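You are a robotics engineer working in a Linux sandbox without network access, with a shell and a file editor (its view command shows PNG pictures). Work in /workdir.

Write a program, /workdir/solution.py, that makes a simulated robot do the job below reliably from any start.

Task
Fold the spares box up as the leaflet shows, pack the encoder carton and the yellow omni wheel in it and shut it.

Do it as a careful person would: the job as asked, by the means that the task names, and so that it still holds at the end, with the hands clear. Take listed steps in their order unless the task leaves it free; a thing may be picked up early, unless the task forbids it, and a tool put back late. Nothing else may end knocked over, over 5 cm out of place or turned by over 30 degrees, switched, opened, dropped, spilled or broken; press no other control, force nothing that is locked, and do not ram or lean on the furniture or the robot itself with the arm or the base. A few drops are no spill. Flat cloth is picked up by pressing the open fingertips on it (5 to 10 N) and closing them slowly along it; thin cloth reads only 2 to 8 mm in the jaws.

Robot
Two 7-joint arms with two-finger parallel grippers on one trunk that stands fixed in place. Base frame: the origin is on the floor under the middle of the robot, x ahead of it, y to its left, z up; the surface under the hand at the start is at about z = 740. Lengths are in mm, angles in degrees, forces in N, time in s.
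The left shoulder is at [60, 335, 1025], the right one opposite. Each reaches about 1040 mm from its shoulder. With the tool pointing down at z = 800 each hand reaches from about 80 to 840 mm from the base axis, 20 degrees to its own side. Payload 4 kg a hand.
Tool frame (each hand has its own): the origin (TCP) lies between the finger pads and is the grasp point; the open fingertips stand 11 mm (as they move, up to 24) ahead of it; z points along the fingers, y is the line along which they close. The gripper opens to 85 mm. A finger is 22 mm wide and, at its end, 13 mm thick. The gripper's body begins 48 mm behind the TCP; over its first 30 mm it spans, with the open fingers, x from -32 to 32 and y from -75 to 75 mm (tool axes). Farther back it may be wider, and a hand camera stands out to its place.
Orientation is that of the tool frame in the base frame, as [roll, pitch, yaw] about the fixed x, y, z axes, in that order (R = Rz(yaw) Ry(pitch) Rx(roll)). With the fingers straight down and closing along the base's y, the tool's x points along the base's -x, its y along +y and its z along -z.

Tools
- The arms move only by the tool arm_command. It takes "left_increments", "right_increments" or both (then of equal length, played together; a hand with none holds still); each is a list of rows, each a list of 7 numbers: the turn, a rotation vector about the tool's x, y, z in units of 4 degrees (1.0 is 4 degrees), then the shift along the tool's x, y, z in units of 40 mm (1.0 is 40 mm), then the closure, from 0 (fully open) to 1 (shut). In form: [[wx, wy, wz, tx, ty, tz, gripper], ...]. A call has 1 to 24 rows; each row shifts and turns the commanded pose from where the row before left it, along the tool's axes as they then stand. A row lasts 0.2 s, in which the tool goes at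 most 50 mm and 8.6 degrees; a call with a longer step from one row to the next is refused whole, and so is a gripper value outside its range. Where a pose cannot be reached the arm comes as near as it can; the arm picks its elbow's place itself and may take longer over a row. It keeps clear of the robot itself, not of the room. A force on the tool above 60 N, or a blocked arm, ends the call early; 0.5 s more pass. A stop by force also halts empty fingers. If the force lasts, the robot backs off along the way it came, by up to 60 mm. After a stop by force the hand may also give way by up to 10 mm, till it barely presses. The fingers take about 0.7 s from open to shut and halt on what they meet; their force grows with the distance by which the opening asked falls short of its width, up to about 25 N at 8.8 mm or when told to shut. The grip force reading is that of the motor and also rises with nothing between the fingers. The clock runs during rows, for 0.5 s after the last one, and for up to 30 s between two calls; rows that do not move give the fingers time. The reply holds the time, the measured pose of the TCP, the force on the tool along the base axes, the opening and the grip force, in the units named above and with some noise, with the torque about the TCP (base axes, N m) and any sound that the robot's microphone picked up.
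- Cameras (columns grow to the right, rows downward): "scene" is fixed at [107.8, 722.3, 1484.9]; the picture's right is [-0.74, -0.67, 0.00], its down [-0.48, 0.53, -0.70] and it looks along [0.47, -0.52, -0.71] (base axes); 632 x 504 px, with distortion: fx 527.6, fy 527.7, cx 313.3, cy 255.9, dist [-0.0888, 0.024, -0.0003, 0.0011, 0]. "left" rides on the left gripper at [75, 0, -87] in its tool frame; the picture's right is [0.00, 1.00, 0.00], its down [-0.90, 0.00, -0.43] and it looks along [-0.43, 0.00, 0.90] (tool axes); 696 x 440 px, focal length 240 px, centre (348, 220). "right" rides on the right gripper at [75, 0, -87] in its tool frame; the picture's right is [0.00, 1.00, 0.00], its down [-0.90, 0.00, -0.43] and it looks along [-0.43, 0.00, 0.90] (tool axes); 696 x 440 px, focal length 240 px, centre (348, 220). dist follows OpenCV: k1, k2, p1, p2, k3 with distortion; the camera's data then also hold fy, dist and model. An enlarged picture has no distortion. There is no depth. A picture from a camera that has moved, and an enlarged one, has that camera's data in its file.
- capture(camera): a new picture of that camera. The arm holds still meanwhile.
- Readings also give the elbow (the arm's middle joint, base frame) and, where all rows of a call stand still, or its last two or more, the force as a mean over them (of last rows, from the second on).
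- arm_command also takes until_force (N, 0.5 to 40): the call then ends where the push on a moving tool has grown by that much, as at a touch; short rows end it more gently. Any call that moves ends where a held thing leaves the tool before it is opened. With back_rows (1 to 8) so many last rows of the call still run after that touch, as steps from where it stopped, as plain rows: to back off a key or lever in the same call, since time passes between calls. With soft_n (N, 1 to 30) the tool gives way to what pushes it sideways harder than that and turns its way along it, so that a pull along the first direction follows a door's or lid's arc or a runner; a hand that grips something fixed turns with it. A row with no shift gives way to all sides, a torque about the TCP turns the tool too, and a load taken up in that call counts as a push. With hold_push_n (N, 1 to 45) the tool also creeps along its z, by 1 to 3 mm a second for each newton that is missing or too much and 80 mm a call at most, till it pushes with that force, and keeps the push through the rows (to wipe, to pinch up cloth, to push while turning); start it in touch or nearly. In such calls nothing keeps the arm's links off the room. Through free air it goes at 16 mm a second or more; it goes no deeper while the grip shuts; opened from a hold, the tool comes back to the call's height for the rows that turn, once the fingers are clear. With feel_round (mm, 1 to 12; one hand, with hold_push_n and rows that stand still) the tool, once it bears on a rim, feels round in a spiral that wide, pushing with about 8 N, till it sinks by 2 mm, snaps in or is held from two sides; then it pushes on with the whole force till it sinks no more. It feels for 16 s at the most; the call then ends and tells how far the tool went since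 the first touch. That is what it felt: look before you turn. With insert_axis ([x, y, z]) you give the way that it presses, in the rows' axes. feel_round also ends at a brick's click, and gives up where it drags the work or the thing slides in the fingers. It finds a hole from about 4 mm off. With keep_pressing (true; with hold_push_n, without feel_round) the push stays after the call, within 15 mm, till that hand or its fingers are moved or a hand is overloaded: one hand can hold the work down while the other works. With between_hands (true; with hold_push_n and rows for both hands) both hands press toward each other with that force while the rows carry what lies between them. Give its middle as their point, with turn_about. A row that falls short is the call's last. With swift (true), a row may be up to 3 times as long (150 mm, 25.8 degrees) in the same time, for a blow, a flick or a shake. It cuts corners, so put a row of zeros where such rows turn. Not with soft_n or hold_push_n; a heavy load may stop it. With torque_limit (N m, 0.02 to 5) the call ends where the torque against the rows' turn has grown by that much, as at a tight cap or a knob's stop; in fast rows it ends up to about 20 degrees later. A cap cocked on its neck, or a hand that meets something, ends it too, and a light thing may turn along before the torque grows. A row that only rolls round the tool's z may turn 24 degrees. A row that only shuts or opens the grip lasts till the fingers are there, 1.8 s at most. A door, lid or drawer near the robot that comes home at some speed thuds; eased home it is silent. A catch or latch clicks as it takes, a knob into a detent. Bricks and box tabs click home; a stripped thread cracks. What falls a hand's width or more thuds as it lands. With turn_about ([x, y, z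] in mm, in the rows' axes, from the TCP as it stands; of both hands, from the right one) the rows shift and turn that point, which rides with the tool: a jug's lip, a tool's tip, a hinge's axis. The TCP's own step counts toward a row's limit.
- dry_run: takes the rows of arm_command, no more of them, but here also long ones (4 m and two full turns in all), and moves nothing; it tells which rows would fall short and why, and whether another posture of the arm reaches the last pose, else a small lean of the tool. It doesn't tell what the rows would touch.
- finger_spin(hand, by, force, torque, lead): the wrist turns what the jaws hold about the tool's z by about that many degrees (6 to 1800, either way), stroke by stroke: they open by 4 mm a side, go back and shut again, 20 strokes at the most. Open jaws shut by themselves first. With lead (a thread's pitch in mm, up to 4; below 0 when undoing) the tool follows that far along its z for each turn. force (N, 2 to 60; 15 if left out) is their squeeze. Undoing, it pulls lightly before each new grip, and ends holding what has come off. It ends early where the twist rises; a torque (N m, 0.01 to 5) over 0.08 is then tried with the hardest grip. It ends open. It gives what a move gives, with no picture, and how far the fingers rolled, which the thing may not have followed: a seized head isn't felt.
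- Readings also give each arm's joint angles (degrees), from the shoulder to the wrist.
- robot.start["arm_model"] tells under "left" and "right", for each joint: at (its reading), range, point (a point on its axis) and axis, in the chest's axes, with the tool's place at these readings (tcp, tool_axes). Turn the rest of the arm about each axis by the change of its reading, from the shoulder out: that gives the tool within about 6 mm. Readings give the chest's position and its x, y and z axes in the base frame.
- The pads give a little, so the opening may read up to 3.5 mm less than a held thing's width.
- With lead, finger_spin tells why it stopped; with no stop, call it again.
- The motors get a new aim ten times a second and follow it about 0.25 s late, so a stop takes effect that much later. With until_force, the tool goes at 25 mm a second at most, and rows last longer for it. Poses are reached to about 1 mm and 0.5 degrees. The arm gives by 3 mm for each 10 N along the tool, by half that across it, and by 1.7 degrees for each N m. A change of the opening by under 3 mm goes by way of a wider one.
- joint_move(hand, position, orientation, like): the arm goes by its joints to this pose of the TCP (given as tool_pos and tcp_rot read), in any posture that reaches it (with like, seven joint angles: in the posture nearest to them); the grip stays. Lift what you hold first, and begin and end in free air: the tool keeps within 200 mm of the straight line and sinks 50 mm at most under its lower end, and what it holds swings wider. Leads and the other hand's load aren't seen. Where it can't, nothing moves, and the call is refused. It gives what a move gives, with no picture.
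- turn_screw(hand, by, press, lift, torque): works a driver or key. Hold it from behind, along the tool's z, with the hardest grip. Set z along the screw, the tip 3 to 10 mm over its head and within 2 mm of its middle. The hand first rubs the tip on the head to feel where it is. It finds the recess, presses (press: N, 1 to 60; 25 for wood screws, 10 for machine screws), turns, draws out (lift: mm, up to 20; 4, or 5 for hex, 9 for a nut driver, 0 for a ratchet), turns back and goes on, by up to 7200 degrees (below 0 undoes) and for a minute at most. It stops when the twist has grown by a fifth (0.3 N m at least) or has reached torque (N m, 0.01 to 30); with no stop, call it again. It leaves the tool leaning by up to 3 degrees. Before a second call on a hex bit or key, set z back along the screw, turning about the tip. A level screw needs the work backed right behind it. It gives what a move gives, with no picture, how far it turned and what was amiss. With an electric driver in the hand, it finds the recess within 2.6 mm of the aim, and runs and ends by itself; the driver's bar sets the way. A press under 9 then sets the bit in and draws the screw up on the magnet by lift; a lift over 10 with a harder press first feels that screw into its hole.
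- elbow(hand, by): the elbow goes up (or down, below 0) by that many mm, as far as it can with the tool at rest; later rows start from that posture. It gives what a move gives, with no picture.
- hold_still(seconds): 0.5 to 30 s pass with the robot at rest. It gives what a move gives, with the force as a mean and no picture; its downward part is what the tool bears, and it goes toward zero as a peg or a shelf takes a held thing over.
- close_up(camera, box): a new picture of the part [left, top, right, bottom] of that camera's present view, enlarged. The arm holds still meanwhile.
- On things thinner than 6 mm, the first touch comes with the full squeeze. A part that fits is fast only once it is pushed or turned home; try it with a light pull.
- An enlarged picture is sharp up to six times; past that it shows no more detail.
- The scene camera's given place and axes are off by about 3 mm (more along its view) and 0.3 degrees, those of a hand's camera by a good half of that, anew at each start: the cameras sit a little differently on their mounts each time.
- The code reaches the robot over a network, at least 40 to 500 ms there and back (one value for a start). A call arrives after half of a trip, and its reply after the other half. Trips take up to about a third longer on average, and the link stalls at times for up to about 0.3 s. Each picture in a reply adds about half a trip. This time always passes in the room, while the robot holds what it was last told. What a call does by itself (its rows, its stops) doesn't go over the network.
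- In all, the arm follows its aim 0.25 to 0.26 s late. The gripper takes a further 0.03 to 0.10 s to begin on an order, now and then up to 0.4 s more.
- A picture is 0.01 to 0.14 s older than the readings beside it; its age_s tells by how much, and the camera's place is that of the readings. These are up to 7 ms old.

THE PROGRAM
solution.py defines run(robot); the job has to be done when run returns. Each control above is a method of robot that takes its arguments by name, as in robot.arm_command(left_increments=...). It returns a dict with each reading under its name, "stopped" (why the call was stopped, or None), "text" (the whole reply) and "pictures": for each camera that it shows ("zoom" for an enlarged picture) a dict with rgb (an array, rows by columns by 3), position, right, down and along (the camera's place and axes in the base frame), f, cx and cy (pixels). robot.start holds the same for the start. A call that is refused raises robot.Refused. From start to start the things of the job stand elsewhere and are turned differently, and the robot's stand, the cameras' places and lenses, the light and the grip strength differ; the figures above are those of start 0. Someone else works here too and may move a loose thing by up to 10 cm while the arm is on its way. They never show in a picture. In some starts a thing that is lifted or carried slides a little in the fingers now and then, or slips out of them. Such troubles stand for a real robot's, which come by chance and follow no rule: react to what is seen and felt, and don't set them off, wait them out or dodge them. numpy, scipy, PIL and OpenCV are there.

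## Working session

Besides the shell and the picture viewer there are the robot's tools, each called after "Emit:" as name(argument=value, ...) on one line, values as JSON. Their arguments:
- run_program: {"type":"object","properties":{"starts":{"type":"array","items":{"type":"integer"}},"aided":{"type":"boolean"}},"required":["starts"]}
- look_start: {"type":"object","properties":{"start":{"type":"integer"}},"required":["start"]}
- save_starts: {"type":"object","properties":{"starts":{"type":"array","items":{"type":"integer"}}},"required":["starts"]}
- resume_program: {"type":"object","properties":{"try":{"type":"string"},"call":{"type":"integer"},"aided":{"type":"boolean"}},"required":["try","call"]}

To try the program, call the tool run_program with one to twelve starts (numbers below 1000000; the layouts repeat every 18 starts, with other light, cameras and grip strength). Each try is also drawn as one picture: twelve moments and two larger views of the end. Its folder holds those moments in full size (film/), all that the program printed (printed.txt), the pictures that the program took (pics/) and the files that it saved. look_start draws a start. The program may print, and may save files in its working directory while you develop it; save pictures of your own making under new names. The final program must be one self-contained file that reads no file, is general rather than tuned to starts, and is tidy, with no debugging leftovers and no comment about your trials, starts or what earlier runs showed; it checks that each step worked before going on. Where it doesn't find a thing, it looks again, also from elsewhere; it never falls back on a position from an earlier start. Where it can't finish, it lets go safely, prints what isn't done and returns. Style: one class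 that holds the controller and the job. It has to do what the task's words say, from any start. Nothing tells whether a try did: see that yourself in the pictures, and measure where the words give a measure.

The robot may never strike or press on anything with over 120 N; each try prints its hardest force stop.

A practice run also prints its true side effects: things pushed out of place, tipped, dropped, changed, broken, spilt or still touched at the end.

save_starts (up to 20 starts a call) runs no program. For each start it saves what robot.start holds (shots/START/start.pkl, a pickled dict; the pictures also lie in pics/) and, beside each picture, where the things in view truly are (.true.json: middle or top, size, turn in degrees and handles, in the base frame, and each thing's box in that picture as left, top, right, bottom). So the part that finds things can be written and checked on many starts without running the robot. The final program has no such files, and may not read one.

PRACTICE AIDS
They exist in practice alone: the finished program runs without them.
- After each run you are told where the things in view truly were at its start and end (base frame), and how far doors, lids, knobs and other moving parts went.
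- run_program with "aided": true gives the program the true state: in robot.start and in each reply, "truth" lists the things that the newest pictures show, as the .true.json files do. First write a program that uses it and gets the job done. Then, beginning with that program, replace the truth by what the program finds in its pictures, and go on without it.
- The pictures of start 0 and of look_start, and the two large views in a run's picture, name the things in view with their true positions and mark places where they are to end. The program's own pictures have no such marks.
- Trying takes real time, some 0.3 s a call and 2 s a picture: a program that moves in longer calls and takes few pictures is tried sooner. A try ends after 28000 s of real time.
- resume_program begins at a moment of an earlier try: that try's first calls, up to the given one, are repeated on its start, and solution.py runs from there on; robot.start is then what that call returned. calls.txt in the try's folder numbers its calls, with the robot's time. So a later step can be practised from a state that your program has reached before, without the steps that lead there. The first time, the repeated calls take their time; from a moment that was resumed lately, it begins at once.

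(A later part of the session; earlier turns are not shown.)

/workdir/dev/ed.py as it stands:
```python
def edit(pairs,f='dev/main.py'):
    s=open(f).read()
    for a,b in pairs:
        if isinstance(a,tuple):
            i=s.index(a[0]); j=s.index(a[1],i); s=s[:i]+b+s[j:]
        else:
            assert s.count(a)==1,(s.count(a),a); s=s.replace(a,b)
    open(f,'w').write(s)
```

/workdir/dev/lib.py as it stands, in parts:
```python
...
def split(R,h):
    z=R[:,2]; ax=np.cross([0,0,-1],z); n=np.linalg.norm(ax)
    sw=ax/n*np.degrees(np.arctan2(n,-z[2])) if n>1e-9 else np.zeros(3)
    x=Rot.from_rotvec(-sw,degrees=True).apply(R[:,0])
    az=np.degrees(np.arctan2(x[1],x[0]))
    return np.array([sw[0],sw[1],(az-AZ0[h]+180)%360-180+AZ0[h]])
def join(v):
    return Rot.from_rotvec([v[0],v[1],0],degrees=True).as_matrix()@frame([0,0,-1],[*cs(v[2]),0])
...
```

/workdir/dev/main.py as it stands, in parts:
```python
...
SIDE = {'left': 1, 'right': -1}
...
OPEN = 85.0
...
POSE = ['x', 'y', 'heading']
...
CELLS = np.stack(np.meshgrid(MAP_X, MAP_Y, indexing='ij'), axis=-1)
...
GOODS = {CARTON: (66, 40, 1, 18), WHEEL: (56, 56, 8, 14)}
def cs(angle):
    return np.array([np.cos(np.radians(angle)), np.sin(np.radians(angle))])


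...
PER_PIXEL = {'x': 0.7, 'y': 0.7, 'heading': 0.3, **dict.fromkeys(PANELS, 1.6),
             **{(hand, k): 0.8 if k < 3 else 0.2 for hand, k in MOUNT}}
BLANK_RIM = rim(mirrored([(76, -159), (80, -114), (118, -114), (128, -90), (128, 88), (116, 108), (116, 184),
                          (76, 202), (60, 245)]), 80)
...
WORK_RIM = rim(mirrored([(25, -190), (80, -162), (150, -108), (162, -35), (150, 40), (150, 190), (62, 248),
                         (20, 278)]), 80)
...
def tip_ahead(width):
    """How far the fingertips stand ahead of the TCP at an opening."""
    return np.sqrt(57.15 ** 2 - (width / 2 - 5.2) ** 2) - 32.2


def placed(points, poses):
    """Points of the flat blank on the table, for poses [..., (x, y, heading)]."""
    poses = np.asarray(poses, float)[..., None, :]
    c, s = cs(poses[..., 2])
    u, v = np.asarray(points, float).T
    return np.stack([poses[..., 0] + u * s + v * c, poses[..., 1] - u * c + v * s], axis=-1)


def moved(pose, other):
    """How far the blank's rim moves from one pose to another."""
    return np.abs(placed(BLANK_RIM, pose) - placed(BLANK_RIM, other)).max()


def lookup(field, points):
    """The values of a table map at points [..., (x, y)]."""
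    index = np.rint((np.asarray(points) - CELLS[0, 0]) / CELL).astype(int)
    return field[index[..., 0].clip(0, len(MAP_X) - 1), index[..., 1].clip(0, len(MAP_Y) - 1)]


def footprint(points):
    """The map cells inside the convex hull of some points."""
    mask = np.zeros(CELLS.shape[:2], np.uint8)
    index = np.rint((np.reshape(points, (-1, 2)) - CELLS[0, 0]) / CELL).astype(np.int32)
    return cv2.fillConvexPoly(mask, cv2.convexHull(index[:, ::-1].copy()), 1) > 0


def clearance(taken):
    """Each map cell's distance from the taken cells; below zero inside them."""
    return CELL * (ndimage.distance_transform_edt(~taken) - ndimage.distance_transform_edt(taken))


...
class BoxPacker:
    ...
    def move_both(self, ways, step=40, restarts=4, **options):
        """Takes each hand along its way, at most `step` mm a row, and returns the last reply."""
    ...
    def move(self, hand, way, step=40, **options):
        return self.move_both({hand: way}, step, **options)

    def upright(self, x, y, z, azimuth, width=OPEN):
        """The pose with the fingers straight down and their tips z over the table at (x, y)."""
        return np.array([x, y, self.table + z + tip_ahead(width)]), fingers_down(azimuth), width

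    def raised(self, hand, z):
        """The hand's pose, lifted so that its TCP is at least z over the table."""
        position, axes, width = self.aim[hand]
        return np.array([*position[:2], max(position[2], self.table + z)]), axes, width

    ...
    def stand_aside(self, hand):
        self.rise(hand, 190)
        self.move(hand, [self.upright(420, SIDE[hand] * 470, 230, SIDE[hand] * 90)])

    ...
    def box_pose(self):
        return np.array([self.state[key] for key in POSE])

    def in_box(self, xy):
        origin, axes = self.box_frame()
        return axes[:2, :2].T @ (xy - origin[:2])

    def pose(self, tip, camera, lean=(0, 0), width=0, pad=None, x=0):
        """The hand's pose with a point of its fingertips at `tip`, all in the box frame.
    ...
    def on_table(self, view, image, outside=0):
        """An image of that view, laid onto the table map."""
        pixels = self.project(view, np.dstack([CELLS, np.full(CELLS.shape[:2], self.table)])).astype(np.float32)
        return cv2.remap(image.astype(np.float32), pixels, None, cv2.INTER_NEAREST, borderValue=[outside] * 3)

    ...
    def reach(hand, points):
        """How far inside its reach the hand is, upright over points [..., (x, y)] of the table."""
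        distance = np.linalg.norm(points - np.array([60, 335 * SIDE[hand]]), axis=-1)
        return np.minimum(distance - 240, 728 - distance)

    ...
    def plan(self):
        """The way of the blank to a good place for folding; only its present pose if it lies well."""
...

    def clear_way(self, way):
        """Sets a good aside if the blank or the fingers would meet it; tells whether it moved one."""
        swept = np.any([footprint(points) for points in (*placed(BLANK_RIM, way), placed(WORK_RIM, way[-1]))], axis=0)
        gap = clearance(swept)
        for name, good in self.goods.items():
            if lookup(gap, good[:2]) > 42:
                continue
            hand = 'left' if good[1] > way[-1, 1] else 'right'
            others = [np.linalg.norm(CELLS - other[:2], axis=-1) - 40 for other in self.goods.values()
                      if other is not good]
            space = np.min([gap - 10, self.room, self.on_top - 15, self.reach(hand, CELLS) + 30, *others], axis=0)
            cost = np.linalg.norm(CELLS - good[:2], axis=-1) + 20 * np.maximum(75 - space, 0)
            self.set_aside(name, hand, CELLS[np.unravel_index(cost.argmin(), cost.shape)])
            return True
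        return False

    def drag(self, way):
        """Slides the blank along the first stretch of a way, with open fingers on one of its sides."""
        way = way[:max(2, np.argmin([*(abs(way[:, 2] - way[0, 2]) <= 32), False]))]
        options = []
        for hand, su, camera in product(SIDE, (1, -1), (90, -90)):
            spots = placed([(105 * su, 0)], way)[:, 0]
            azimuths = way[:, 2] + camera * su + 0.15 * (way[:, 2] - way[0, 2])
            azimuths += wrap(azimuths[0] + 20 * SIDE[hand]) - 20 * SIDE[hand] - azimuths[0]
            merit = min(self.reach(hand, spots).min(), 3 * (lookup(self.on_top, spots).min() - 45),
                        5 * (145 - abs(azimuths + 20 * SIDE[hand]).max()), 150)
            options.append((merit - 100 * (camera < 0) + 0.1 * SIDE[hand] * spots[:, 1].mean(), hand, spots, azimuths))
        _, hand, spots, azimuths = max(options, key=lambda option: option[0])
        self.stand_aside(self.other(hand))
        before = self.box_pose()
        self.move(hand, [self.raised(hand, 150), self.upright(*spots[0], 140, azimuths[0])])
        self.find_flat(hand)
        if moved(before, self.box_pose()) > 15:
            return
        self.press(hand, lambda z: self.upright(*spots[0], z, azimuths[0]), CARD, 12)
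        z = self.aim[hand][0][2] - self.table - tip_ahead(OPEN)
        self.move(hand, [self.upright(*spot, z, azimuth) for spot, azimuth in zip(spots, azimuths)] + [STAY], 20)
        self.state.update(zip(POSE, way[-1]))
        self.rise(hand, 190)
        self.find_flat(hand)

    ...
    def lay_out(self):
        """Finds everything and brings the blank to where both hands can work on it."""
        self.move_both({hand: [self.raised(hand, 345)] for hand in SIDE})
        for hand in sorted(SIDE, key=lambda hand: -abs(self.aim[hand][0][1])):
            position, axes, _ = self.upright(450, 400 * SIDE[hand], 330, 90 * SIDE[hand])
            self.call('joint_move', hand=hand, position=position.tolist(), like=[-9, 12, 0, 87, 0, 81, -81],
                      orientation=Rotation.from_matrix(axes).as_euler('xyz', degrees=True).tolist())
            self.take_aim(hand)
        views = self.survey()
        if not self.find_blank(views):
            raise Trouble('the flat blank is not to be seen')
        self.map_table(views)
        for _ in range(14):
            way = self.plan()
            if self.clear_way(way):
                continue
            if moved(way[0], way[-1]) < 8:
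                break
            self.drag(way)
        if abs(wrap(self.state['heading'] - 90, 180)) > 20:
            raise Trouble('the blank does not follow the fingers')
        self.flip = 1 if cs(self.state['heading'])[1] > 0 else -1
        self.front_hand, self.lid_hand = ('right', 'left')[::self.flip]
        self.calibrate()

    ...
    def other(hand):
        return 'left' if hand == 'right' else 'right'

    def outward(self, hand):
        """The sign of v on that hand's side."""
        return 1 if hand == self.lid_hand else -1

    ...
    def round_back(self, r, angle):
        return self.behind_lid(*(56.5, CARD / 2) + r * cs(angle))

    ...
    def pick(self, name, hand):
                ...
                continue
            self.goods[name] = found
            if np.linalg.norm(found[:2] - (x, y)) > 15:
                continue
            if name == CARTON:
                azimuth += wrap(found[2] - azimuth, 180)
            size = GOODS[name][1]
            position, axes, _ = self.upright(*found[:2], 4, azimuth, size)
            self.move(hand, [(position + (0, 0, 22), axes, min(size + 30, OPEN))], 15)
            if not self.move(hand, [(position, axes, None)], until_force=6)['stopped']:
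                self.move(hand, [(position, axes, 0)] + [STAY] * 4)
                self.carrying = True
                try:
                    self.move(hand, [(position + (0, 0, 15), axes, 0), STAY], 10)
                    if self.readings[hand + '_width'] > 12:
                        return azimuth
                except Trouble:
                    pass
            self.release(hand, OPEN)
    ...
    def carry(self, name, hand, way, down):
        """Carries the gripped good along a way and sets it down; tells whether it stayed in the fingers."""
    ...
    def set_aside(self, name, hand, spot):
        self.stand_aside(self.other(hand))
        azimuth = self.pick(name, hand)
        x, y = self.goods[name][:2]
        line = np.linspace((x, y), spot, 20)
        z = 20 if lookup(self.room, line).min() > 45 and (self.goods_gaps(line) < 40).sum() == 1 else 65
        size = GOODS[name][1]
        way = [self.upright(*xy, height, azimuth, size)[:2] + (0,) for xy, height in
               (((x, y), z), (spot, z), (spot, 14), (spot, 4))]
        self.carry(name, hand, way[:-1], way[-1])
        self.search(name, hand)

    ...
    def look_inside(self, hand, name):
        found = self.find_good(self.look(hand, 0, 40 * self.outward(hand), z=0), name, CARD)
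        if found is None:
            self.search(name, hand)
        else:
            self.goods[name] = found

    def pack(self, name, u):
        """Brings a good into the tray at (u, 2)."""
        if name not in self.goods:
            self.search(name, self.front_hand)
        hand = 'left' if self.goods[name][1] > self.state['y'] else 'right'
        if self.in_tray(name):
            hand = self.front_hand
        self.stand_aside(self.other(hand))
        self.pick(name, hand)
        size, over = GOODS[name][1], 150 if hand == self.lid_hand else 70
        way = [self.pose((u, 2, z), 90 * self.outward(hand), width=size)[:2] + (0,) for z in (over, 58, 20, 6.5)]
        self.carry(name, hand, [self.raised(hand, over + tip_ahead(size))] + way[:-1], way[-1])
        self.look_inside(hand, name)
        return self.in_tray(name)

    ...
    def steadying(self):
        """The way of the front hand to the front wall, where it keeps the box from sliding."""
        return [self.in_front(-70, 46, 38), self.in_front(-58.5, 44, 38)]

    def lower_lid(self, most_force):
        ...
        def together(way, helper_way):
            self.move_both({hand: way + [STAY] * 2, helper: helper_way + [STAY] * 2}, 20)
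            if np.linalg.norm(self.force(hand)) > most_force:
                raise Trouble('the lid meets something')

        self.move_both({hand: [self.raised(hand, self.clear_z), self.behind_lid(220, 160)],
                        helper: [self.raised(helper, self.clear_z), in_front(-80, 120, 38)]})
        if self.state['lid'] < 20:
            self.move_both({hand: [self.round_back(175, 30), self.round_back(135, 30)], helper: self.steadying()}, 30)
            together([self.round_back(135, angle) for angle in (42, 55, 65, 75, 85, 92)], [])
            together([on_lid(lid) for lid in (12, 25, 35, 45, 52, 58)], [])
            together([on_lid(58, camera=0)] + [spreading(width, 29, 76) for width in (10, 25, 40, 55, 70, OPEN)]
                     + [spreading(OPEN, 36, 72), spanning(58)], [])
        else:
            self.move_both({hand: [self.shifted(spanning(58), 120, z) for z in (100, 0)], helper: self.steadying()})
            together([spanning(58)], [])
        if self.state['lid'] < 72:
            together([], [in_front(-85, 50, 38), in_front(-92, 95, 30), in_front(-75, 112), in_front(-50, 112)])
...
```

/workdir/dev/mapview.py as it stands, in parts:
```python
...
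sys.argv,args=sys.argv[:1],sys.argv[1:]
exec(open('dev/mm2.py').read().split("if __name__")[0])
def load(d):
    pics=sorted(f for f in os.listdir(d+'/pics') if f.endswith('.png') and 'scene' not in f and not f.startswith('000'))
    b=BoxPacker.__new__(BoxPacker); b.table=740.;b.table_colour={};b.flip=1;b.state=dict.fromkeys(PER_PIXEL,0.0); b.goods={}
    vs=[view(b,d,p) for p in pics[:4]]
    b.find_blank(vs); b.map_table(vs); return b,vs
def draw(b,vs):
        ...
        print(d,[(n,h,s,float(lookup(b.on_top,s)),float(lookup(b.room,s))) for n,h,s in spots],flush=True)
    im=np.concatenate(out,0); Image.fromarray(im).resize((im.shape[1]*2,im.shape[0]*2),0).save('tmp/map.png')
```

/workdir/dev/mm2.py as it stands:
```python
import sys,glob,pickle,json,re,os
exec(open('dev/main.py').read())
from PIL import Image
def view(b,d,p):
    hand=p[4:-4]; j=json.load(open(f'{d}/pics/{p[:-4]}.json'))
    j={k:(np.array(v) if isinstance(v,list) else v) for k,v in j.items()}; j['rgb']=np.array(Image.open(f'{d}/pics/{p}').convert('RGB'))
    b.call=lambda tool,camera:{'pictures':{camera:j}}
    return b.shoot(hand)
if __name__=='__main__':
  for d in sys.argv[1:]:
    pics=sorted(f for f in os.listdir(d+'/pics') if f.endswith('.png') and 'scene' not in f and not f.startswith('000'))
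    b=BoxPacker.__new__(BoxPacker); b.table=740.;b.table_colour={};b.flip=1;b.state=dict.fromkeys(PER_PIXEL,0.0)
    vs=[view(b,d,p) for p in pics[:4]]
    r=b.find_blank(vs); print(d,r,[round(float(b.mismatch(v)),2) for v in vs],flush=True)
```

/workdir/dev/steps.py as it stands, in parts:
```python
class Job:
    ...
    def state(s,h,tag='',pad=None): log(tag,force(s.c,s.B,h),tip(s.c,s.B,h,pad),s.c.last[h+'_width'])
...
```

View /workdir/tmp/a.png

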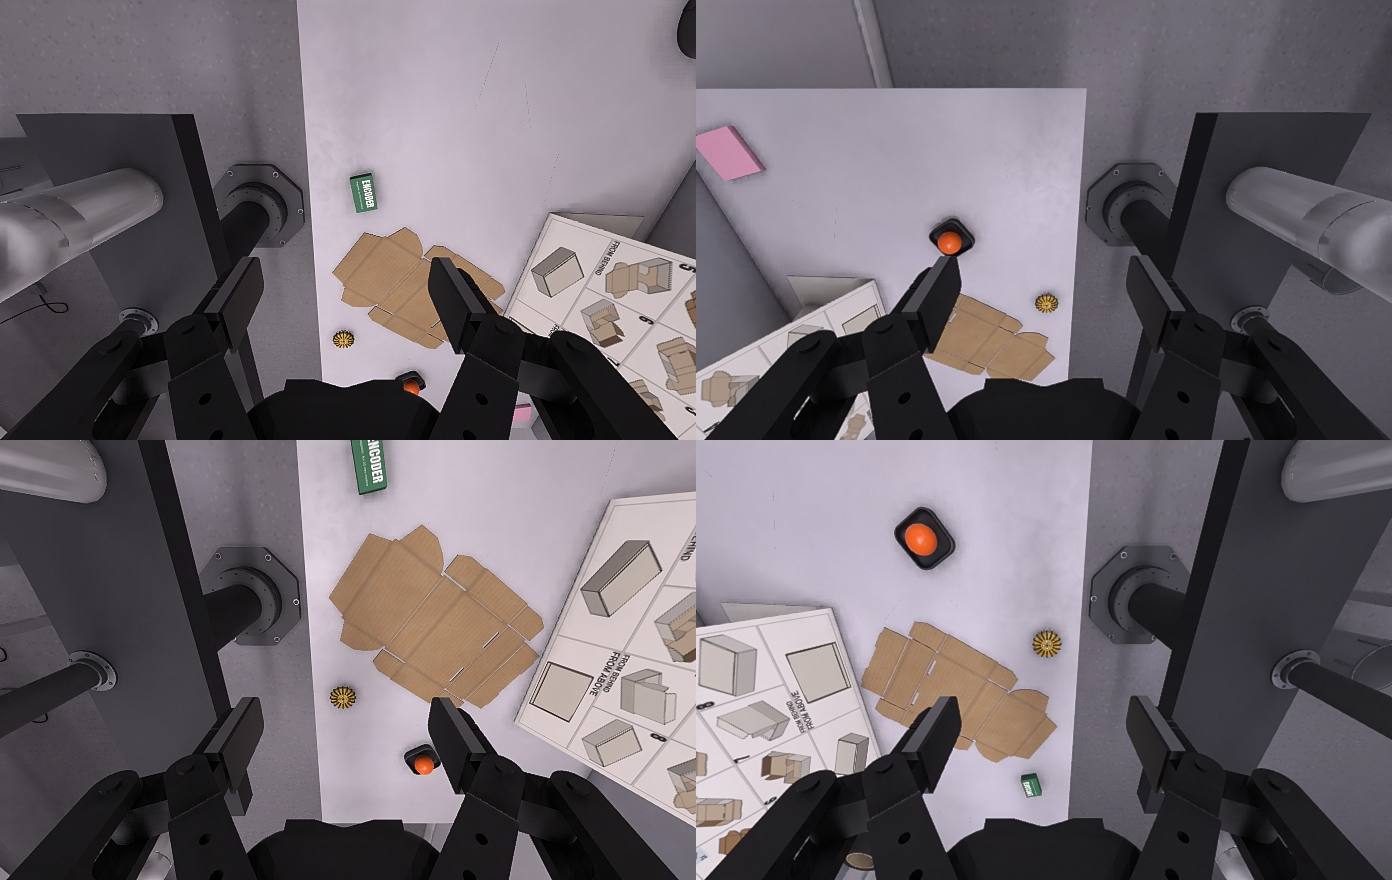

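```bash
cd /workdir; cat > /tmp/t.py <<'E'
import sys; sys.argv=sys.argv[:1]
exec(open('dev/mapview.py').read().split("if __name__")[0].replace("exec(open('dev/mm2.py').read().split(\"","exec(open('dev/mm2.py').read().split('if __name__')[0])#"))
E
cat > /tmp/t.py <<'E'
exec(open('dev/mm2.py').read().split("if __name__")[0])
ds=sorted(glob.glob('runs/06*'))
for d in ds:
    pics=sorted(f for f in os.listdir(d+'/pics') if f.endswith('.png') and 'scene' not in f and not f.startswith('000'))
    b=BoxPacker.__new__(BoxPacker); b.table=740.;b.table_colour={};b.flip=1;b.state=dict.fromkeys(PER_PIXEL,0.0); b.goods={}
    vs=[view(b,d,p) for p in pics[:4]]
    out=[]
    for v in vs:
        colour = cv2.GaussianBlur(v['colour'], (0, 0), 1.0)
        slope = np.hypot(*np.gradient(colour[..., 2]))
        plain = (slope < 0.016) & (np.abs(colour[..., :2]).max(2) < 0.06) & (colour[..., 2] > -0.9)
        labels = b.on_table(v, ndimage.label(ndimage.binary_opening(plain, iterations=2))[0]).astype(int)
        light=b.on_table(v,colour[...,2])
        zone=(abs(CELLS[...,0]-450)<250)&(abs(CELLS[...,1])<450)
        votes=np.bincount(labels[zone]); 
        out.append(' '.join(f"{votes[k]}:{np.median(light[zone&(labels==k)]):.2f}@{CELLS[zone&(labels==k)][:,0].min():.0f}" for k in np.flatnonzero(votes>150) if k))
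    print(d[5:],int(d.split('start')[1])%18,'|'.join(out),flush=True)
E
python3 /tmp/t.py
```

```text
060_start0 0 193:-0.56@205 1822:-0.06@285 4493:0.01@285 873:-0.50@205|193:-0.55@205 7808:0.00@290 859:-0.53@210|396:-0.46@205 8295:-0.15@285 291:-0.52@205 678:-0.59@205|6497:-0.05@290 391:-0.54@205 316:-0.42@205 1623:-0.09@290 574:-0.54@205
060_start1 1 172:-0.81@205 6871:0.00@285 815:-0.59@205 314:-0.06@630|191:-0.73@210 6604:0.01@290 836:-0.74@210|368:-0.60@205 7097:-0.00@285 287:-0.71@205 642:-0.55@205 1155:-0.08@520|779:0.01@540 7503:0.02@290 371:-0.67@210 307:-0.58@210 544:-0.67@205
060_start10 10 192:-0.77@210 4861:-0.00@340 1520:-0.62@210 419:0.01@340|214:-0.70@205 3340:-0.00@335 1486:-0.69@205 1827:0.01@335|505:-0.61@205 3602:0.01@335 1825:-0.61@205 2947:-0.08@340|6743:-0.07@335 544:-0.67@205 399:-0.67@205 1378:-0.73@205
060_start15 15 8660:0.01@235 169:-0.41@205|7352:0.01@240 186:-0.39@210|9394:-0.02@235|9670:-0.06@235
060_start16 16 261:-0.53@205 4228:0.01@335 1444:-0.37@210|244:-0.50@205 5282:-0.00@335 1380:-0.57@210|580:-0.37@205 2573:0.05@335 1829:-0.28@205 4024:0.07@340|6247:-0.03@335 604:-0.40@205 1788:-0.54@205
060_start17 17 8326:0.01@205|6967:0.01@205 683:-0.01@205|9820:-0.19@205|10017:-0.12@205
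060_start3 3 5838:0.02@235 179:0.04@615 162:-0.37@205|7582:0.01@235 156:-0.55@205|8691:-0.01@235|8150:-0.02@235
060_start6 6 231:-0.72@205 6224:0.00@340 1879:-0.66@210|217:-0.71@205 6273:0.00@340 1550:-0.57@210|561:-0.68@205 6917:-0.15@335 1769:-0.76@205|7174:-0.02@335 546:-0.68@205 1772:-0.54@205
061_start0 0 194:-0.56@205 1805:-0.07@285 4498:0.01@285 892:-0.50@205|191:-0.55@205 7770:0.00@290 849:-0.53@210|393:-0.46@205 8291:-0.15@285 996:-0.56@205|6474:-0.04@290 384:-0.52@205 317:-0.42@210 1631:-0.08@290 555:-0.54@205
061_start10 10 185:-0.77@210 4850:-0.00@340 1544:-0.62@210 435:0.01@340|214:-0.70@205 3344:-0.00@335 1511:-0.70@205 1839:0.01@335|514:-0.63@205 3612:0.01@340 1846:-0.61@205 2951:-0.08@340|6755:-0.03@335 516:-0.64@205 1761:-0.68@205
061_start17 17 7689:0.01@205 414:0.06@205|7027:0.01@205 678:-0.01@205|9842:-0.19@205|10020:-0.11@205
061_start28 10 232:-0.65@205 4896:-0.01@335 1347:-0.64@205 268:0.00@335|241:-0.62@205 3380:-0.01@335 1720:-0.54@205 2168:0.01@340|576:-0.44@205 3660:0.02@335 1758:-0.62@205 2902:-0.08@335|6740:-0.03@335 539:-0.59@205 1839:-0.54@205
061_start3 3 5762:0.02@235 176:0.05@615 165:-0.37@205|7570:0.01@235|8670:-0.01@235|8161:-0.02@235
061_start35 17 8322:0.01@205|8625:0.00@205|9718:0.05@205|9996:0.04@205
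062_start10 10 188:-0.77@210 4803:-0.00@340 1537:-0.62@210 401:0.01@340|228:-0.70@205 3361:-0.00@335 1581:-0.70@205 1922:0.01@335|498:-0.63@210 3597:0.00@335 1801:-0.61@205 2978:-0.08@340|6672:-0.06@335 539:-0.68@205 1789:-0.73@205
062_start17 17 7714:0.01@205 420:0.05@205|7010:0.01@205 689:-0.01@205|9809:-0.20@205|10004:-0.11@205
062_start3 3 5861:0.02@235 181:0.04@615 168:-0.37@205|7577:0.01@235|8654:-0.01@235|8119:-0.02@235
062_start35 17 8560:0.01@205|8639:0.00@205|9683:0.05@205|9988:0.04@205
063_start36 0 189:-0.77@205 1871:-0.10@285 4832:0.02@285 941:-0.57@205|193:-0.67@205 7679:0.00@290 804:-0.75@210|347:-0.75@205 8381:-0.04@285 305:-0.48@205 642:-0.53@205|6453:-0.03@285 396:-0.54@205 285:-0.73@205 1237:-0.09@515 594:-0.76@205 403:-0.07@290
063_start37 1 191:-0.71@210 6802:0.00@290 732:-0.60@215 175:-0.07@650|195:-0.62@205 7190:0.01@285 839:-0.78@210|359:-0.67@210 6857:-0.03@290 296:-0.54@210 574:-0.58@205 1041:-0.13@530|773:0.11@535 7612:0.05@285 379:-0.41@205 296:-0.62@205 634:-0.70@205
063_start38 2 181:-0.55@205 7428:-0.00@285 646:-0.40@210|2432:-0.01@290 187:-0.51@205 731:-0.56@210 3266:-0.00@290|386:-0.36@205 6173:-0.03@285 279:-0.28@205 2113:0.04@290 562:-0.35@205|8299:-0.14@285 384:-0.52@205 245:-0.52@205 672:-0.61@205
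063_start40 4 190:-0.65@205 6622:0.01@285 825:-0.48@205|185:-0.62@210 6237:0.00@290 720:-0.67@215|389:-0.58@205 7948:-0.09@285 301:-0.47@205 601:-0.53@205|8117:-0.12@290 378:-0.62@205 271:-0.63@210 656:-0.73@205
063_start41 5 188:-0.60@205 4714:0.00@290 848:-0.50@210 1559:-0.01@395 218:0.03@290|195:-0.57@205 5066:0.00@290 802:-0.59@210 943:0.03@290|391:-0.46@205 7889:-0.06@285 309:-0.53@205 613:-0.51@205|8180:0.02@285 400:-0.48@205 306:-0.46@205 572:-0.52@205
063_start43 7 371:-0.64@205 4996:0.00@385 2604:-0.53@205|423:-0.63@210 4773:-0.00@390 2520:-0.69@210 195:-0.00@630|875:-0.56@205 6095:-0.04@385 2984:-0.49@205|6091:0.02@390 901:-0.51@205 2903:-0.61@205
063_start44 8 257:-0.57@205 5723:-0.00@335 1581:-0.31@205|2615:0.03@340 280:-0.47@210 1509:-0.65@210 2855:-0.02@340|591:-0.48@205 5097:-0.08@335 1948:-0.29@205 2430:0.03@335|1539:0.08@340 615:-0.37@210 5797:-0.10@340 1808:-0.62@205
063_start45 9 184:-0.63@205 6045:0.00@290 753:-0.55@210|193:-0.59@205 7304:-0.00@285 867:-0.68@205|390:-0.51@205 8084:-0.05@285 284:-0.42@210 646:-0.56@205|8528:-0.01@285 379:-0.50@205 320:-0.50@205 597:-0.63@205
063_start47 11 254:-0.48@205 7264:-0.00@335 1708:-0.33@205|6043:-0.00@340 277:-0.42@205 1582:-0.51@210|605:-0.38@205 7773:-0.06@335 1984:-0.33@205 189:-0.04@605|7970:-0.06@335 602:-0.35@205 1917:-0.49@205
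063_start48 12 6584:0.00@240 301:0.04@240|8031:0.00@230 210:-0.50@205|8486:-0.08@235|8771:-0.09@230
```

```bash
cd /workdir; cat > /tmp/e.py <<'E'
import sys; sys.path.insert(0,'dev')
from ed import edit
edit([(("        middle = (abs(CELLS[..., 0] - 450) < 110)","        return (labels > 0)"),
"""        # the floor is as plain as the table, so only what lies beside the blank counts
        blank = placed(BLANK_RIM, self.box_pose())
        beside = (CELLS[..., 0] < 560) & (abs(CELLS[..., 1]) < 420) | (clearance(footprint(blank)) < 70)
        votes = np.bincount(labels[beside & (CELLS[..., 0] > blank[:, 0].min())])
""")])
E
python3 /tmp/e.py; cat > /tmp/t.py <<'E'
import sys
src=open('dev/mapview.py').read(); exec(src[:src.rindex("if __name__")])
seen=set(); out=[]
for d in sorted(glob.glob('runs/06*'))[::-1]:
    k=int(d.split('start')[1])
    if k in seen: continue
    seen.add(k); b,vs=load(d); t=CELLS[b.on_top>0]
    print(d[5:],k%18,t[:,0].min(),t[:,0].max(),t[:,1].min(),t[:,1].max(),round(placed(BLANK_RIM,b.box_pose())[:,0].min()),flush=True)
    out.append(draw(b,vs)[:,340:])
while len(out)%4: out.append(0*out[0])
Image.fromarray(np.concatenate([np.concatenate(out[i:i+4],1) for i in range(0,len(out),4)],0)).save('tmp/map.png')
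E
python3 /tmp/t.py
```

```text
063_start48 12 230.0 905.0 -600.0 590.0 255
063_start47 11 335.0 1015.0 -610.0 490.0 492
063_start45 9 85.0 970.0 -595.0 730.0 248
063_start44 8 335.0 1010.0 -605.0 495.0 345
063_start43 7 385.0 1045.0 -495.0 620.0 422
063_start41 5 285.0 965.0 -590.0 595.0 300
063_start40 4 285.0 965.0 -600.0 595.0 368
063_start38 2 155.0 960.0 -605.0 545.0 247
063_start37 1 285.0 965.0 -550.0 635.0 374
063_start36 0 285.0 965.0 -495.0 605.0 289
062_start35 17 185.0 855.0 -635.0 550.0 193
062_start3 3 235.0 905.0 -495.0 605.0 340
062_start17 17 185.0 855.0 -615.0 545.0 194
062_start10 10 335.0 1005.0 -545.0 630.0 332
061_start28 10 335.0 1010.0 -540.0 635.0 330
061_start0 0 285.0 965.0 -495.0 640.0 290
060_start6 6 335.0 1015.0 -545.0 610.0 442
060_start16 16 335.0 1005.0 -595.0 590.0 341
060_start15 15 235.0 910.0 -665.0 625.0 337
060_start1 1 285.0 965.0 -540.0 635.0 374
```

View /workdir/tmp/map.png

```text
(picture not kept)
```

```bash
cd /workdir; sed -n '/step 5/,$p' runs/063_start36/log.txt | cut -c1-220; sed -n '/^23[0-9] /,/^30[0-9] /p' runs/063_start36/forces.txt | head -70
```

```text
== step 5 fold_back from call 224
236 516s look 0.03 [479.8  47.7 448.9] err [-1.2 -1.3 -0.1] back=35/36 lid=3/1
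== step 6 pack_carton from call 236
240 encoder carton [498.5 478.2 156.3  40.2] ([499.0, 478.0, 749.0], -24.0) [ 10.6 430.9]
   !! 245 538.3 ['heard: thud', 'stopped in row 20 (left hand): the held thing left the tool; the commanded pose is now the measured one']
249 544s look 0.04 [480.6  48.6 449.2] err [-0.4 -0.4  0.2]
249 encoder carton None ([501.0, 283.0, 749.0], 26.0) False
251 encoder carton None ([501.0, 283.0, 749.0], 26.0) False
RETRY place_carton () 1
262 encoder carton [500.3 282.7  25.7  40. ] ([501.0, 283.0, 749.0], 26.0) [ 16.5 234.3]
   !! 264 568.7 ["stopped in row 1 (left hand): the force on the tool changed by as much as was asked; the commanded pose now lies on the row's line, as far along as th"]
269 encoder carton [500.  282.9  25.3  40.4] ([501.0, 284.0, 749.0], 26.0) [ 16.2 234.5]
   !! 271 577.9 ["stopped in row 1 (left hand): the force on the tool changed by as much as was asked; the commanded pose now lies on the row's line, as far along as th"]
276 encoder carton [499.6 283.   26.   40.2] ([500.0, 284.0, 749.0], 25.0) [ 15.8 234.6]
   !! 282 596.7 ["stopped in row 1 (left hand): the force on the tool changed by as much as was asked; the commanded pose now lies on the row's line, as far along as th"]
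287 602s look 0.05 [535.   21.  464.7] err [-1.   1.  -0.3] lid=15/-0
287 encoder carton [512.1  35.7  89.6  44.9] ([509.0, 37.0, 770.0], 91.0) [-18.4  20. ]
RETRY place_carton () 2
291 encoder carton [505.8  55.1  89.4  53.4] ([509.0, 37.0, 770.0], 91.0) [-19.6  40.4]
293 encoder carton [509.6  49.7  89.2  53.9] ([509.0, 37.0, 770.0], 91.0) [-17.3  34.2]
   !! 295 622.6 ["stopped in row 1 (right hand): the force on the tool changed by as much as was asked; the commanded pose now lies on the row's line, as far along as t"]
300 encoder carton [511.6  50.4  88.9  52.7] ([512.0, 37.0, 769.0], 90.0) [-15.2  34.4]
   !! 302 631.2 ["stopped in row 1 (right hand): the force on the tool changed by as much as was asked; the commanded pose now lies on the row's line, as far along as t"]
307 encoder carton [511.1  50.6  88.4  52.9] ([512.0, 38.0, 769.0], 90.0) [-15.6  34.7]
   !! 309 640.1 ["stopped in row 1 (right hand): the force on the tool changed by as much as was asked; the commanded pose now lies on the row's line, as far along as t"]
314 encoder carton [513.8  50.1  89.4  52.8] ([513.0, 38.0, 769.0], 89.0) [-13.1  33.5]
   !! 316 648.8 ["stopped in row 1 (right hand): the force on the tool changed by as much as was asked; the commanded pose now lies on the row's line, as far along as t"]
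321 encoder carton [513.5  49.4  89.   52.7] ([514.0, 38.0, 769.0], 89.0) [-13.6  33. ]
   !! 323 657.3 ["stopped in row 1 (right hand): the force on the tool changed by as much as was asked; the commanded pose now lies on the row's line, as far along as t"]
328 encoder carton [511.7  52.1  88.7  52.6] ([513.0, 39.0, 769.0], 89.0) [-14.6  36. ]
339 680s look 0.05 [539.4  25.2 463.8] err [ 0.4  0.2 -0.2]
339 encoder carton [560.3  25.5 106.2  39.4] ([561.0, 26.0, 752.0], 106.0) [20.4 -4.6]
345 692s look 0.04 [537.4  25.  463.9] err [ 0.4 -0.  -0.1]
345 encoder carton [586.2  33.1 103.6  39.2] ([586.0, 33.0, 752.0], 104.0) [49.3 -3.8]
== step 7 pack_wheel from call 345
348 omni wheel [ 614.3 -174.5  146.    46. ] ([616.0, -173.0, 748.0], -42.0) [  26.7 -212.1]
   !! 354 709.4 ["stopped in row 1 (right hand): the force on the tool changed by as much as was asked; the commanded pose now lies on the row's line, as far along as t"]
359 715s look 0.05 [537.3  25.4 464. ] err [ 0.3  0.4 -0. ]
359 omni wheel [515.1  22.7  49.3  48.6] ([516.0, 23.0, 751.0], 2.0) [-22.2   2.8]
== step 8 shut_box from call 359
376 759s look 0.05 [537.1  26.2 463.9] err [ 0.1  1.2 -0.1] flap=26 back=14/18 lid=4/-0
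376 shut False 4 {'back': 17.7, 'lid': -0.1, 'flap': 22.0}
RETRY shut () 1
393 802s look 0.05 [536.6  27.8 463.7] err [-0.4  0.8 -0.3] flap=26 back=14/18 lid=5/-0
393 shut False 5 {'back': 17.9, 'lid': -0.1, 'flap': 22.0}
RETRY shut () 2
410 845s look 0.05 [536.5  27.9 463.7] err [-0.5  0.9 -0.3] flap=26 back=15/18 lid=4
410 shut False 4 {'back': 17.9, 'lid': -0.1, 'flap': 22.0}
cpu 54.391238664
230 501.1 raise_back l [-0.5  1.4  1.2] 0.1 hold 14
231 503.9 raise_back l [0.3 0.1 0.4] 0.1 hold 15
232 508.6 raise_back l [ 0.2  0.6 -0.1] 0.1 hold 14
233 512.0 raise_back l [ 0.  -0.3 -0.6] 0.1 hold 14
234 513.6 rise r [0.3 0.7 1. ] 43.6 hold 1
235 515.6 look r [-0.2 -0.5  0.6] 84.8
237 518.7 rise r [ 0.1  0.5 -0.4] 84.8
238 522.3 stand_aside r [-0.7 -0.3  0.7] 84.8
239 527.0 pick l [-0.1  0.9  0.7] 85.1
241 528.5 pick l [0.7 0.3 0.1] 70.6
242 530.1 pick l [-0.4  0.2 -0.1] 70.6
243 532.3 pick l [0.3 0.2 2.2] 39.1
244 533.7 pick l [ 0.1 -0.8 -0.5] 39.1
245 538.3 carry l [-1.1 -1.5  0.1] 0.0
246 540.5 release l [ 0.  -0.1  0.1] 85.2
247 541.6 release l [ 0.2 -0.3 -0.5] 85.2
248 543.6 look l [ 0.4  0.1 -0.1] 85.2
250 546.5 rise l [ 0.  -0.2 -0.4] 85.2
252 548.5 survey l [-0.1  0.8  0.5] r [ 0.4 -0.3 -0.2] 85.2 84.8
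253 551.5 survey l [-0.2  0.8 -0.3] r [-0.1  0.1  0.7] 85.2 84.8
256 555.2 survey l [-1.  -0.   0.4] r [-0.1 -0.1 -0.3] 85.2 84.8
259 559.0 search l [0.1 0.4 0.5] r [-0.2 -0.6 -0.7] 85.2 84.8
260 560.6 stand_aside r [ 0.7 -0.2  0.9] 84.8
261 564.5 pick l [-0.2 -0.2 -0.8] 85.2
263 566.8 pick l [ 0.1 -0.2  0.2] 70.0
264 568.7 pick l [-0.5  0.8  2.3] 70.5
265 570.3 release l [-0.   0.   0.6] 85.1
266 571.5 release l [ 0.9  0.  -0.4] 85.1
267 572.9 rise l [-0.3  0.6  0.6] 85.1
268 574.4 pick l [-2.  -0.6  0.4] 85.1
270 576.0 pick l [-0.   0.2  0.2] 70.3
271 577.9 pick l [0.9 1.2 2.5] 70.3
272 579.4 release l [-0.1  0.2  0.7] 85.1
273 580.6 release l [ 0.7 -0.4 -0.1] 85.1
274 582.1 rise l [-0.3 -0.9 -0.4] 85.1
275 583.6 pick l [ 0.4 -0.7 -0.1] 85.1
277 585.2 pick l [ 0.9 -0.3  0.7] 70.3
278 586.8 pick l [-0.1  1.   1.3] 70.3
279 588.9 pick l [-0.2  0.   2.3] 41.7
280 590.3 pick l [-0.4  0.4 -0.4] 41.2
281 595.5 carry l [-0.5 -1.  23.6] 39.6
282 596.7 carry l [ 0.6 -0.2  0.3] 39.6
283 598.3 release l [-0.1 -0.3 -0.1] 47.6
284 599.5 release l [0.1 0.8 0.2] 47.6
285 600.8 rise l [ 0.4 -0.5 -0.9] 47.6
286 602.2 look l [-0.4  0.4  0.3] 85.2
288 609.1 rise l [0.1 0.4 0.3] 85.2
289 613.1 stand_aside l [-1.  -0.2 -0.4] 85.2
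290 617.2 pick r [-0.4  0.   0. ] 84.8
292 619.7 pick r [-0.4 -0.3 -0.1] 84.8
294 621.3 pick r [-3.8  1.2 15.9] 71.8
295 622.6 pick r [-0.2 -0.4  3.3] 70.3
296 624.2 release r [-0.3  0.1  0.4] 85.1
297 625.3 release r [-1.  -0.8  0.5] 85.1
298 626.7 rise r [ 0.1  0.2 -1. ] 85.1
299 628.4 pick r [ 0.1  0.1 -0.2] 85.1
301 630.0 pick r [-4.2  2.  15.6] 71.8
```

```bash
cd /workdir; cat > /tmp/e.py <<'E'
import sys; sys.path.insert(0,'dev')
from ed import edit
edit([("(CELLS[..., 0] > blank[:, 0].min())])","(CELLS[..., 0] > min(blank[:, 0].mean(), 450))])"),
("so only what lies beside the blank counts","so only what lies beside the blank's middle counts")])
E
python3 /tmp/e.py; python3 /tmp/t.py | tr '\n' ';'; echo; grep -l "step 7" runs/*/log.txt | wc -l; grep -H "left the tool" runs/0[4-6]*/log.txt | cut -c1-150
```

```text
063_start48 12 230.0 905.0 -600.0 590.0 255;063_start47 11 335.0 1015.0 -610.0 490.0 492;063_start45 9 285.0 970.0 -595.0 600.0 248;063_start44 8 335.0 1010.0 -605.0 495.0 345;063_start43 7 385.0 1045.0 -495.0 620.0 422;063_start41 5 285.0 965.0 -590.0 595.0 300;063_start40 4 285.0 965.0 -600.0 595.0 368;063_start38 2 285.0 960.0 -605.0 495.0 247;063_start37 1 285.0 965.0 -550.0 635.0 374;063_start36 0 285.0 965.0 -495.0 605.0 289;062_start35 17 185.0 855.0 -635.0 550.0 193;062_start3 3 235.0 905.0 -495.0 605.0 340;062_start17 17 185.0 855.0 -615.0 545.0 194;062_start10 10 335.0 1005.0 -545.0 630.0 332;061_start28 10 335.0 1010.0 -540.0 635.0 330;061_start0 0 285.0 965.0 -495.0 640.0 290;060_start6 6 335.0 1015.0 -545.0 610.0 442;060_start16 16 335.0 1005.0 -595.0 590.0 341;060_start15 15 235.0 910.0 -665.0 625.0 337;060_start1 1 285.0 965.0 -540.0 635.0 374;
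30
runs/041_start13/log.txt:   !! 18 52.2 ['stopped in row 3 (left hand): the held thing left the tool; the commanded pose is now the measured one']
runs/041_start13/log.txt:   !! 47 112.8 ['stopped in row 3 (left hand): the held thing left the tool; the commanded pose is now the measured one']
runs/041_start13/log.txt:   !! 61 144.1 ['stopped in row 3 (left hand): the held thing left the tool; the commanded pose is now the measured one']
runs/041_start13/log.txt:   !! 134 322.1 ['stopped in row 3 (right hand): the held thing left the tool; the commanded pose is now the measured one']
runs/041_start13/log.txt:   !! 148 349.1 ['stopped in row 3 (right hand): the held thing left the tool; the commanded pose is now the measured one']
runs/041_start13/log.txt:   !! 162 376.2 ['stopped in row 3 (right hand): the held thing left the tool; the commanded pose is now the measured one']
runs/041_start15/log.txt:   !! 52 127.7 ['stopped in row 3 (right hand): the held thing left the tool; the commanded pose is now the measured one']
runs/045_start15/log.txt:   !! 218 448.1 ['stopped in row 12 (left hand): the held thing left the tool; the commanded pose is now the measured one']
runs/054_start2/log.txt:   !! 213 483.9 ['heard: thud', 'stopped in row 13 (left hand): the held thing left the tool; the commanded pose is now the me
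runs/063_start36/log.txt:   !! 245 538.3 ['heard: thud', 'stopped in row 20 (left hand): the held thing left the tool; the commanded pose is now the m
```

View /workdir/tmp/map.png

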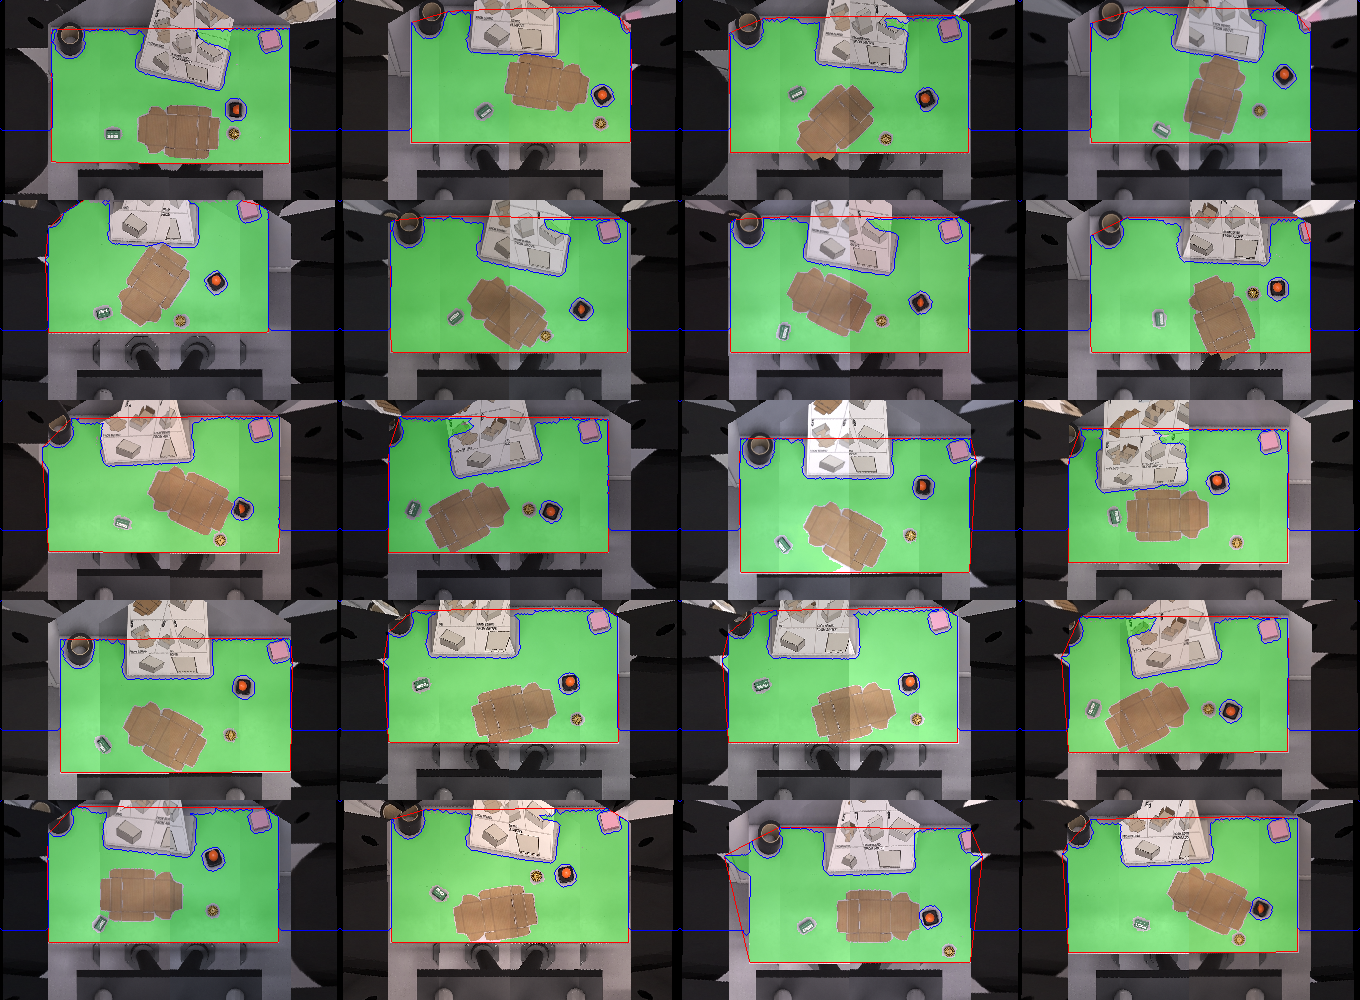

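```bash
cd /workdir; cat > /tmp/e.py <<'E'
import sys; sys.path.insert(0,'dev')
from ed import edit
edit([
(("    def clear_way(self, way):","    def drag(self, way):"),
'''    def clear_way(self, way, arrived):
        """Sets a good aside if blank or fingers would meet it; tells whether it moved one.

        Once the blank has arrived, both goods go to its front, to be carried low and not over the raised lid.
        """
        swept = np.any([footprint(points) for points in (*placed(BLANK_RIM, way), placed(WORK_RIM, way[-1]))], axis=0)
        gap, behind = clearance(swept), (CELLS - way[-1, :2]) @ cs(way[-1, 2])
        for name, good in self.goods.items():
            if lookup(gap, good[:2]) > 42 and not (arrived and lookup(behind, good[:2]) > 0):
                continue
            others = [np.linalg.norm(CELLS - other[:2], axis=-1) - 40 for other in self.goods.values()
                      if other is not good]
            hand = 'left' if good[1] > way[-1, 1] else 'right'
            space = np.min([gap - 10, self.room, self.on_top - 15, *others], axis=0)
            cost = (np.linalg.norm(CELLS - good[:2], axis=-1) + 20 * np.maximum(75 - space, 0)
                    + 100 * np.maximum(15 - self.reach(hand, CELLS), 0) + 20 * arrived * np.maximum(behind + 110, 0))
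            self.set_aside(name, hand, CELLS[np.unravel_index(cost.argmin(), cost.shape)])
            return True
        return False

'''),
("""        for _ in range(14):
            way = self.plan()
            if self.clear_way(way):
                continue
            if moved(way[0], way[-1]) < 8:
                break
""","""        for _ in range(18):
            way = self.plan()
            arrived = moved(way[0], way[-1]) < 8
            if self.clear_way(way, arrived):
                continue
            if arrived:
                break
"""),
("self.upright(420, SIDE[hand] * 470, 230,","self.upright(420, SIDE[hand] * 520, 230,"),
("""        way = [self.upright(*xy, height, azimuth, size)[:2] + (0,) for xy, height in
               (((x, y), z), (spot, z), (spot, 14), (spot, 4))]
""","""        # the wrist cannot keep every azimuth on the far side of the table
        turned = np.clip(azimuth, -75, 75) if SIDE[hand] * spot[1] < 100 else azimuth
        way = [self.upright(*place, size)[:2] + (0,) for place in
               ((x, y, z, azimuth), (*spot, z, turned), (*spot, 14, turned), (*spot, 4, turned))]
"""),
("""            self.move(hand, [(position + (0, 0, 22), axes, min(size + 30, OPEN))], 15)
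            if not self.move(hand, [(position, axes, None)], until_force=6)['stopped']:
""","""            if not self.move(hand, [(None, axes, min(size + 30, OPEN)), (position + (0, 0, 35), None, None),
                                    (position, None, None)], until_force=6)['stopped']:
"""),
(("        size, over = GOODS[name][1], 150","        self.look_inside(hand, name)\n        return self.in_tray"),
"""        v = self.in_box(self.goods[name][:2])[1]
        size, over = GOODS[name][1], 70 if v < 60 else 150
        stations = [(-125, over)] * int(v < -90) + [(2, over), (2, 58), (2, 6.5)]
        way = [self.pose((u, *station), 90 * self.outward(hand), width=size)[:2] + (0,) for station in stations]
        self.carry(name, hand, [self.raised(hand, over + tip_ahead(size))] + way[:-1], way[-1])
"""),
("""            self.move_both({hand: [self.round_back(175, 30), self.round_back(135, 30)], helper: self.steadying()}, 30)
""","""            under = np.clip(self.state['back'] + self.state['lid'] - 6, 8, 30)
            self.move_both({hand: [self.round_back(r, under) for r in (175, 135)], helper: self.steadying()}, 30)
"""),
])
E
python3 /tmp/e.py; cat > /tmp/t2.py <<'E'
import sys
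src=open('dev/mapview.py').read(); exec(src[:src.rindex("if __name__")])
seen=set(); out=[]
for d in sorted(glob.glob('runs/06*'))[::-1]:
    k=int(d.split('start')[1])%18
    if k in seen: continue
    seen.add(k); b,vs=load(d); im=np.ascontiguousarray(draw(b,vs)[:,340:]); moves=[]
    px=lambda p:(int(339-(p[1]+850)/5),int(199-(p[0]-50)/5))
    def sa(n,h,s):
        g=b.goods[n]; cv2.arrowedLine(im,px(g),px(s),(255,0,255),1,tipLength=0.05); line=np.linspace(g[:2],s,20)
        moves.append(f"{n[0]}{h[0]}{s.astype(int)} top{lookup(b.on_top,s):.0f} room{lookup(b.room,s):.0f}/{lookup(b.room,line).min():.0f}"); g[:2]=s
    b.set_aside=sa
    for _ in range(18):
        w=b.plan(); arr=moved(w[0],w[-1])<8
        if b.clear_way(w,arr): continue
        if arr: break
        w=w[:max(2, np.argmin([*(abs(w[:, 2] - w[0, 2]) <= 32), False]))]; b.state.update(zip(POSE,w[-1])); moves.append('D')
    cv2.polylines(im,[np.array([px(p) for p in placed(WORK_RIM,b.box_pose())])],True,(255,255,0))
    cv2.putText(im,str(k),(5,20),0,0.7,(255,255,255),2)
    print(k,b.box_pose().round(),*moves,flush=True); out.append(im)
while len(out)%4: out.append(0*out[0])
Image.fromarray(np.concatenate([np.concatenate(out[i:i+4],1) for i in range(0,len(out),4)],0)).save('tmp/map.png')
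E
python3 /tmp/t2.py
```

```text
12 [460. -20.  90.] D el[ 310 -235] top85 room154/154
11 [500.   0. 270.] el[490 275] top160 room220/220 D or[400 230] top70 room265/85
9 [470.  10.  90.] el[605 315] top287 room205/189 D D el[ 445 -265] top165 room112/112
8 [500.   0. 270.] el[420 265] top90 room230/230 D D D or[380 195] top50 room301/163
7 [540.   0.  90.] or[ 470 -270] top90 room113/110 D D el[ 430 -200] top50 room147/147
5 [468.  -5.  86.] el[400 360] top120 room240/240 or[ 370 -260] top90 room117/117 D el[ 460 -255] top180 room58/58
4 [470.   0.  90.] or[ 410 -270] top130 room99/99 D el[ 345 -205] top65 room191/191
2 [470.   0.  90.] el[570 325] top175 room170/170 D D D el[ 375 -255] top95 room242/170
1 [470. -10. -90.] or[ 370 -340] top90 room81/81 D D D D D D or[360 310] top79 room304/81
0 [470.  50. 450.] or[ 615 -175] top325 room76/41 D D D D D el[ 370 -255] top90 room76/56
17 [470.   0.  90.] D el[ 270 -180] top90 room334/236
3 [430.  60. 265.] D or[325 305] top95 room275/245
10 [500.   0. 270.] D or[425 265] top95 room340/130
6 [500.  30.  90.] D D D D D D el[ 410 -280] top80 room270/270
16 [500.  30.  90.] D el[ 425 -235] top95 room193/191
15 [470. -20. 270.] D or[320 280] top90 room234/106
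```

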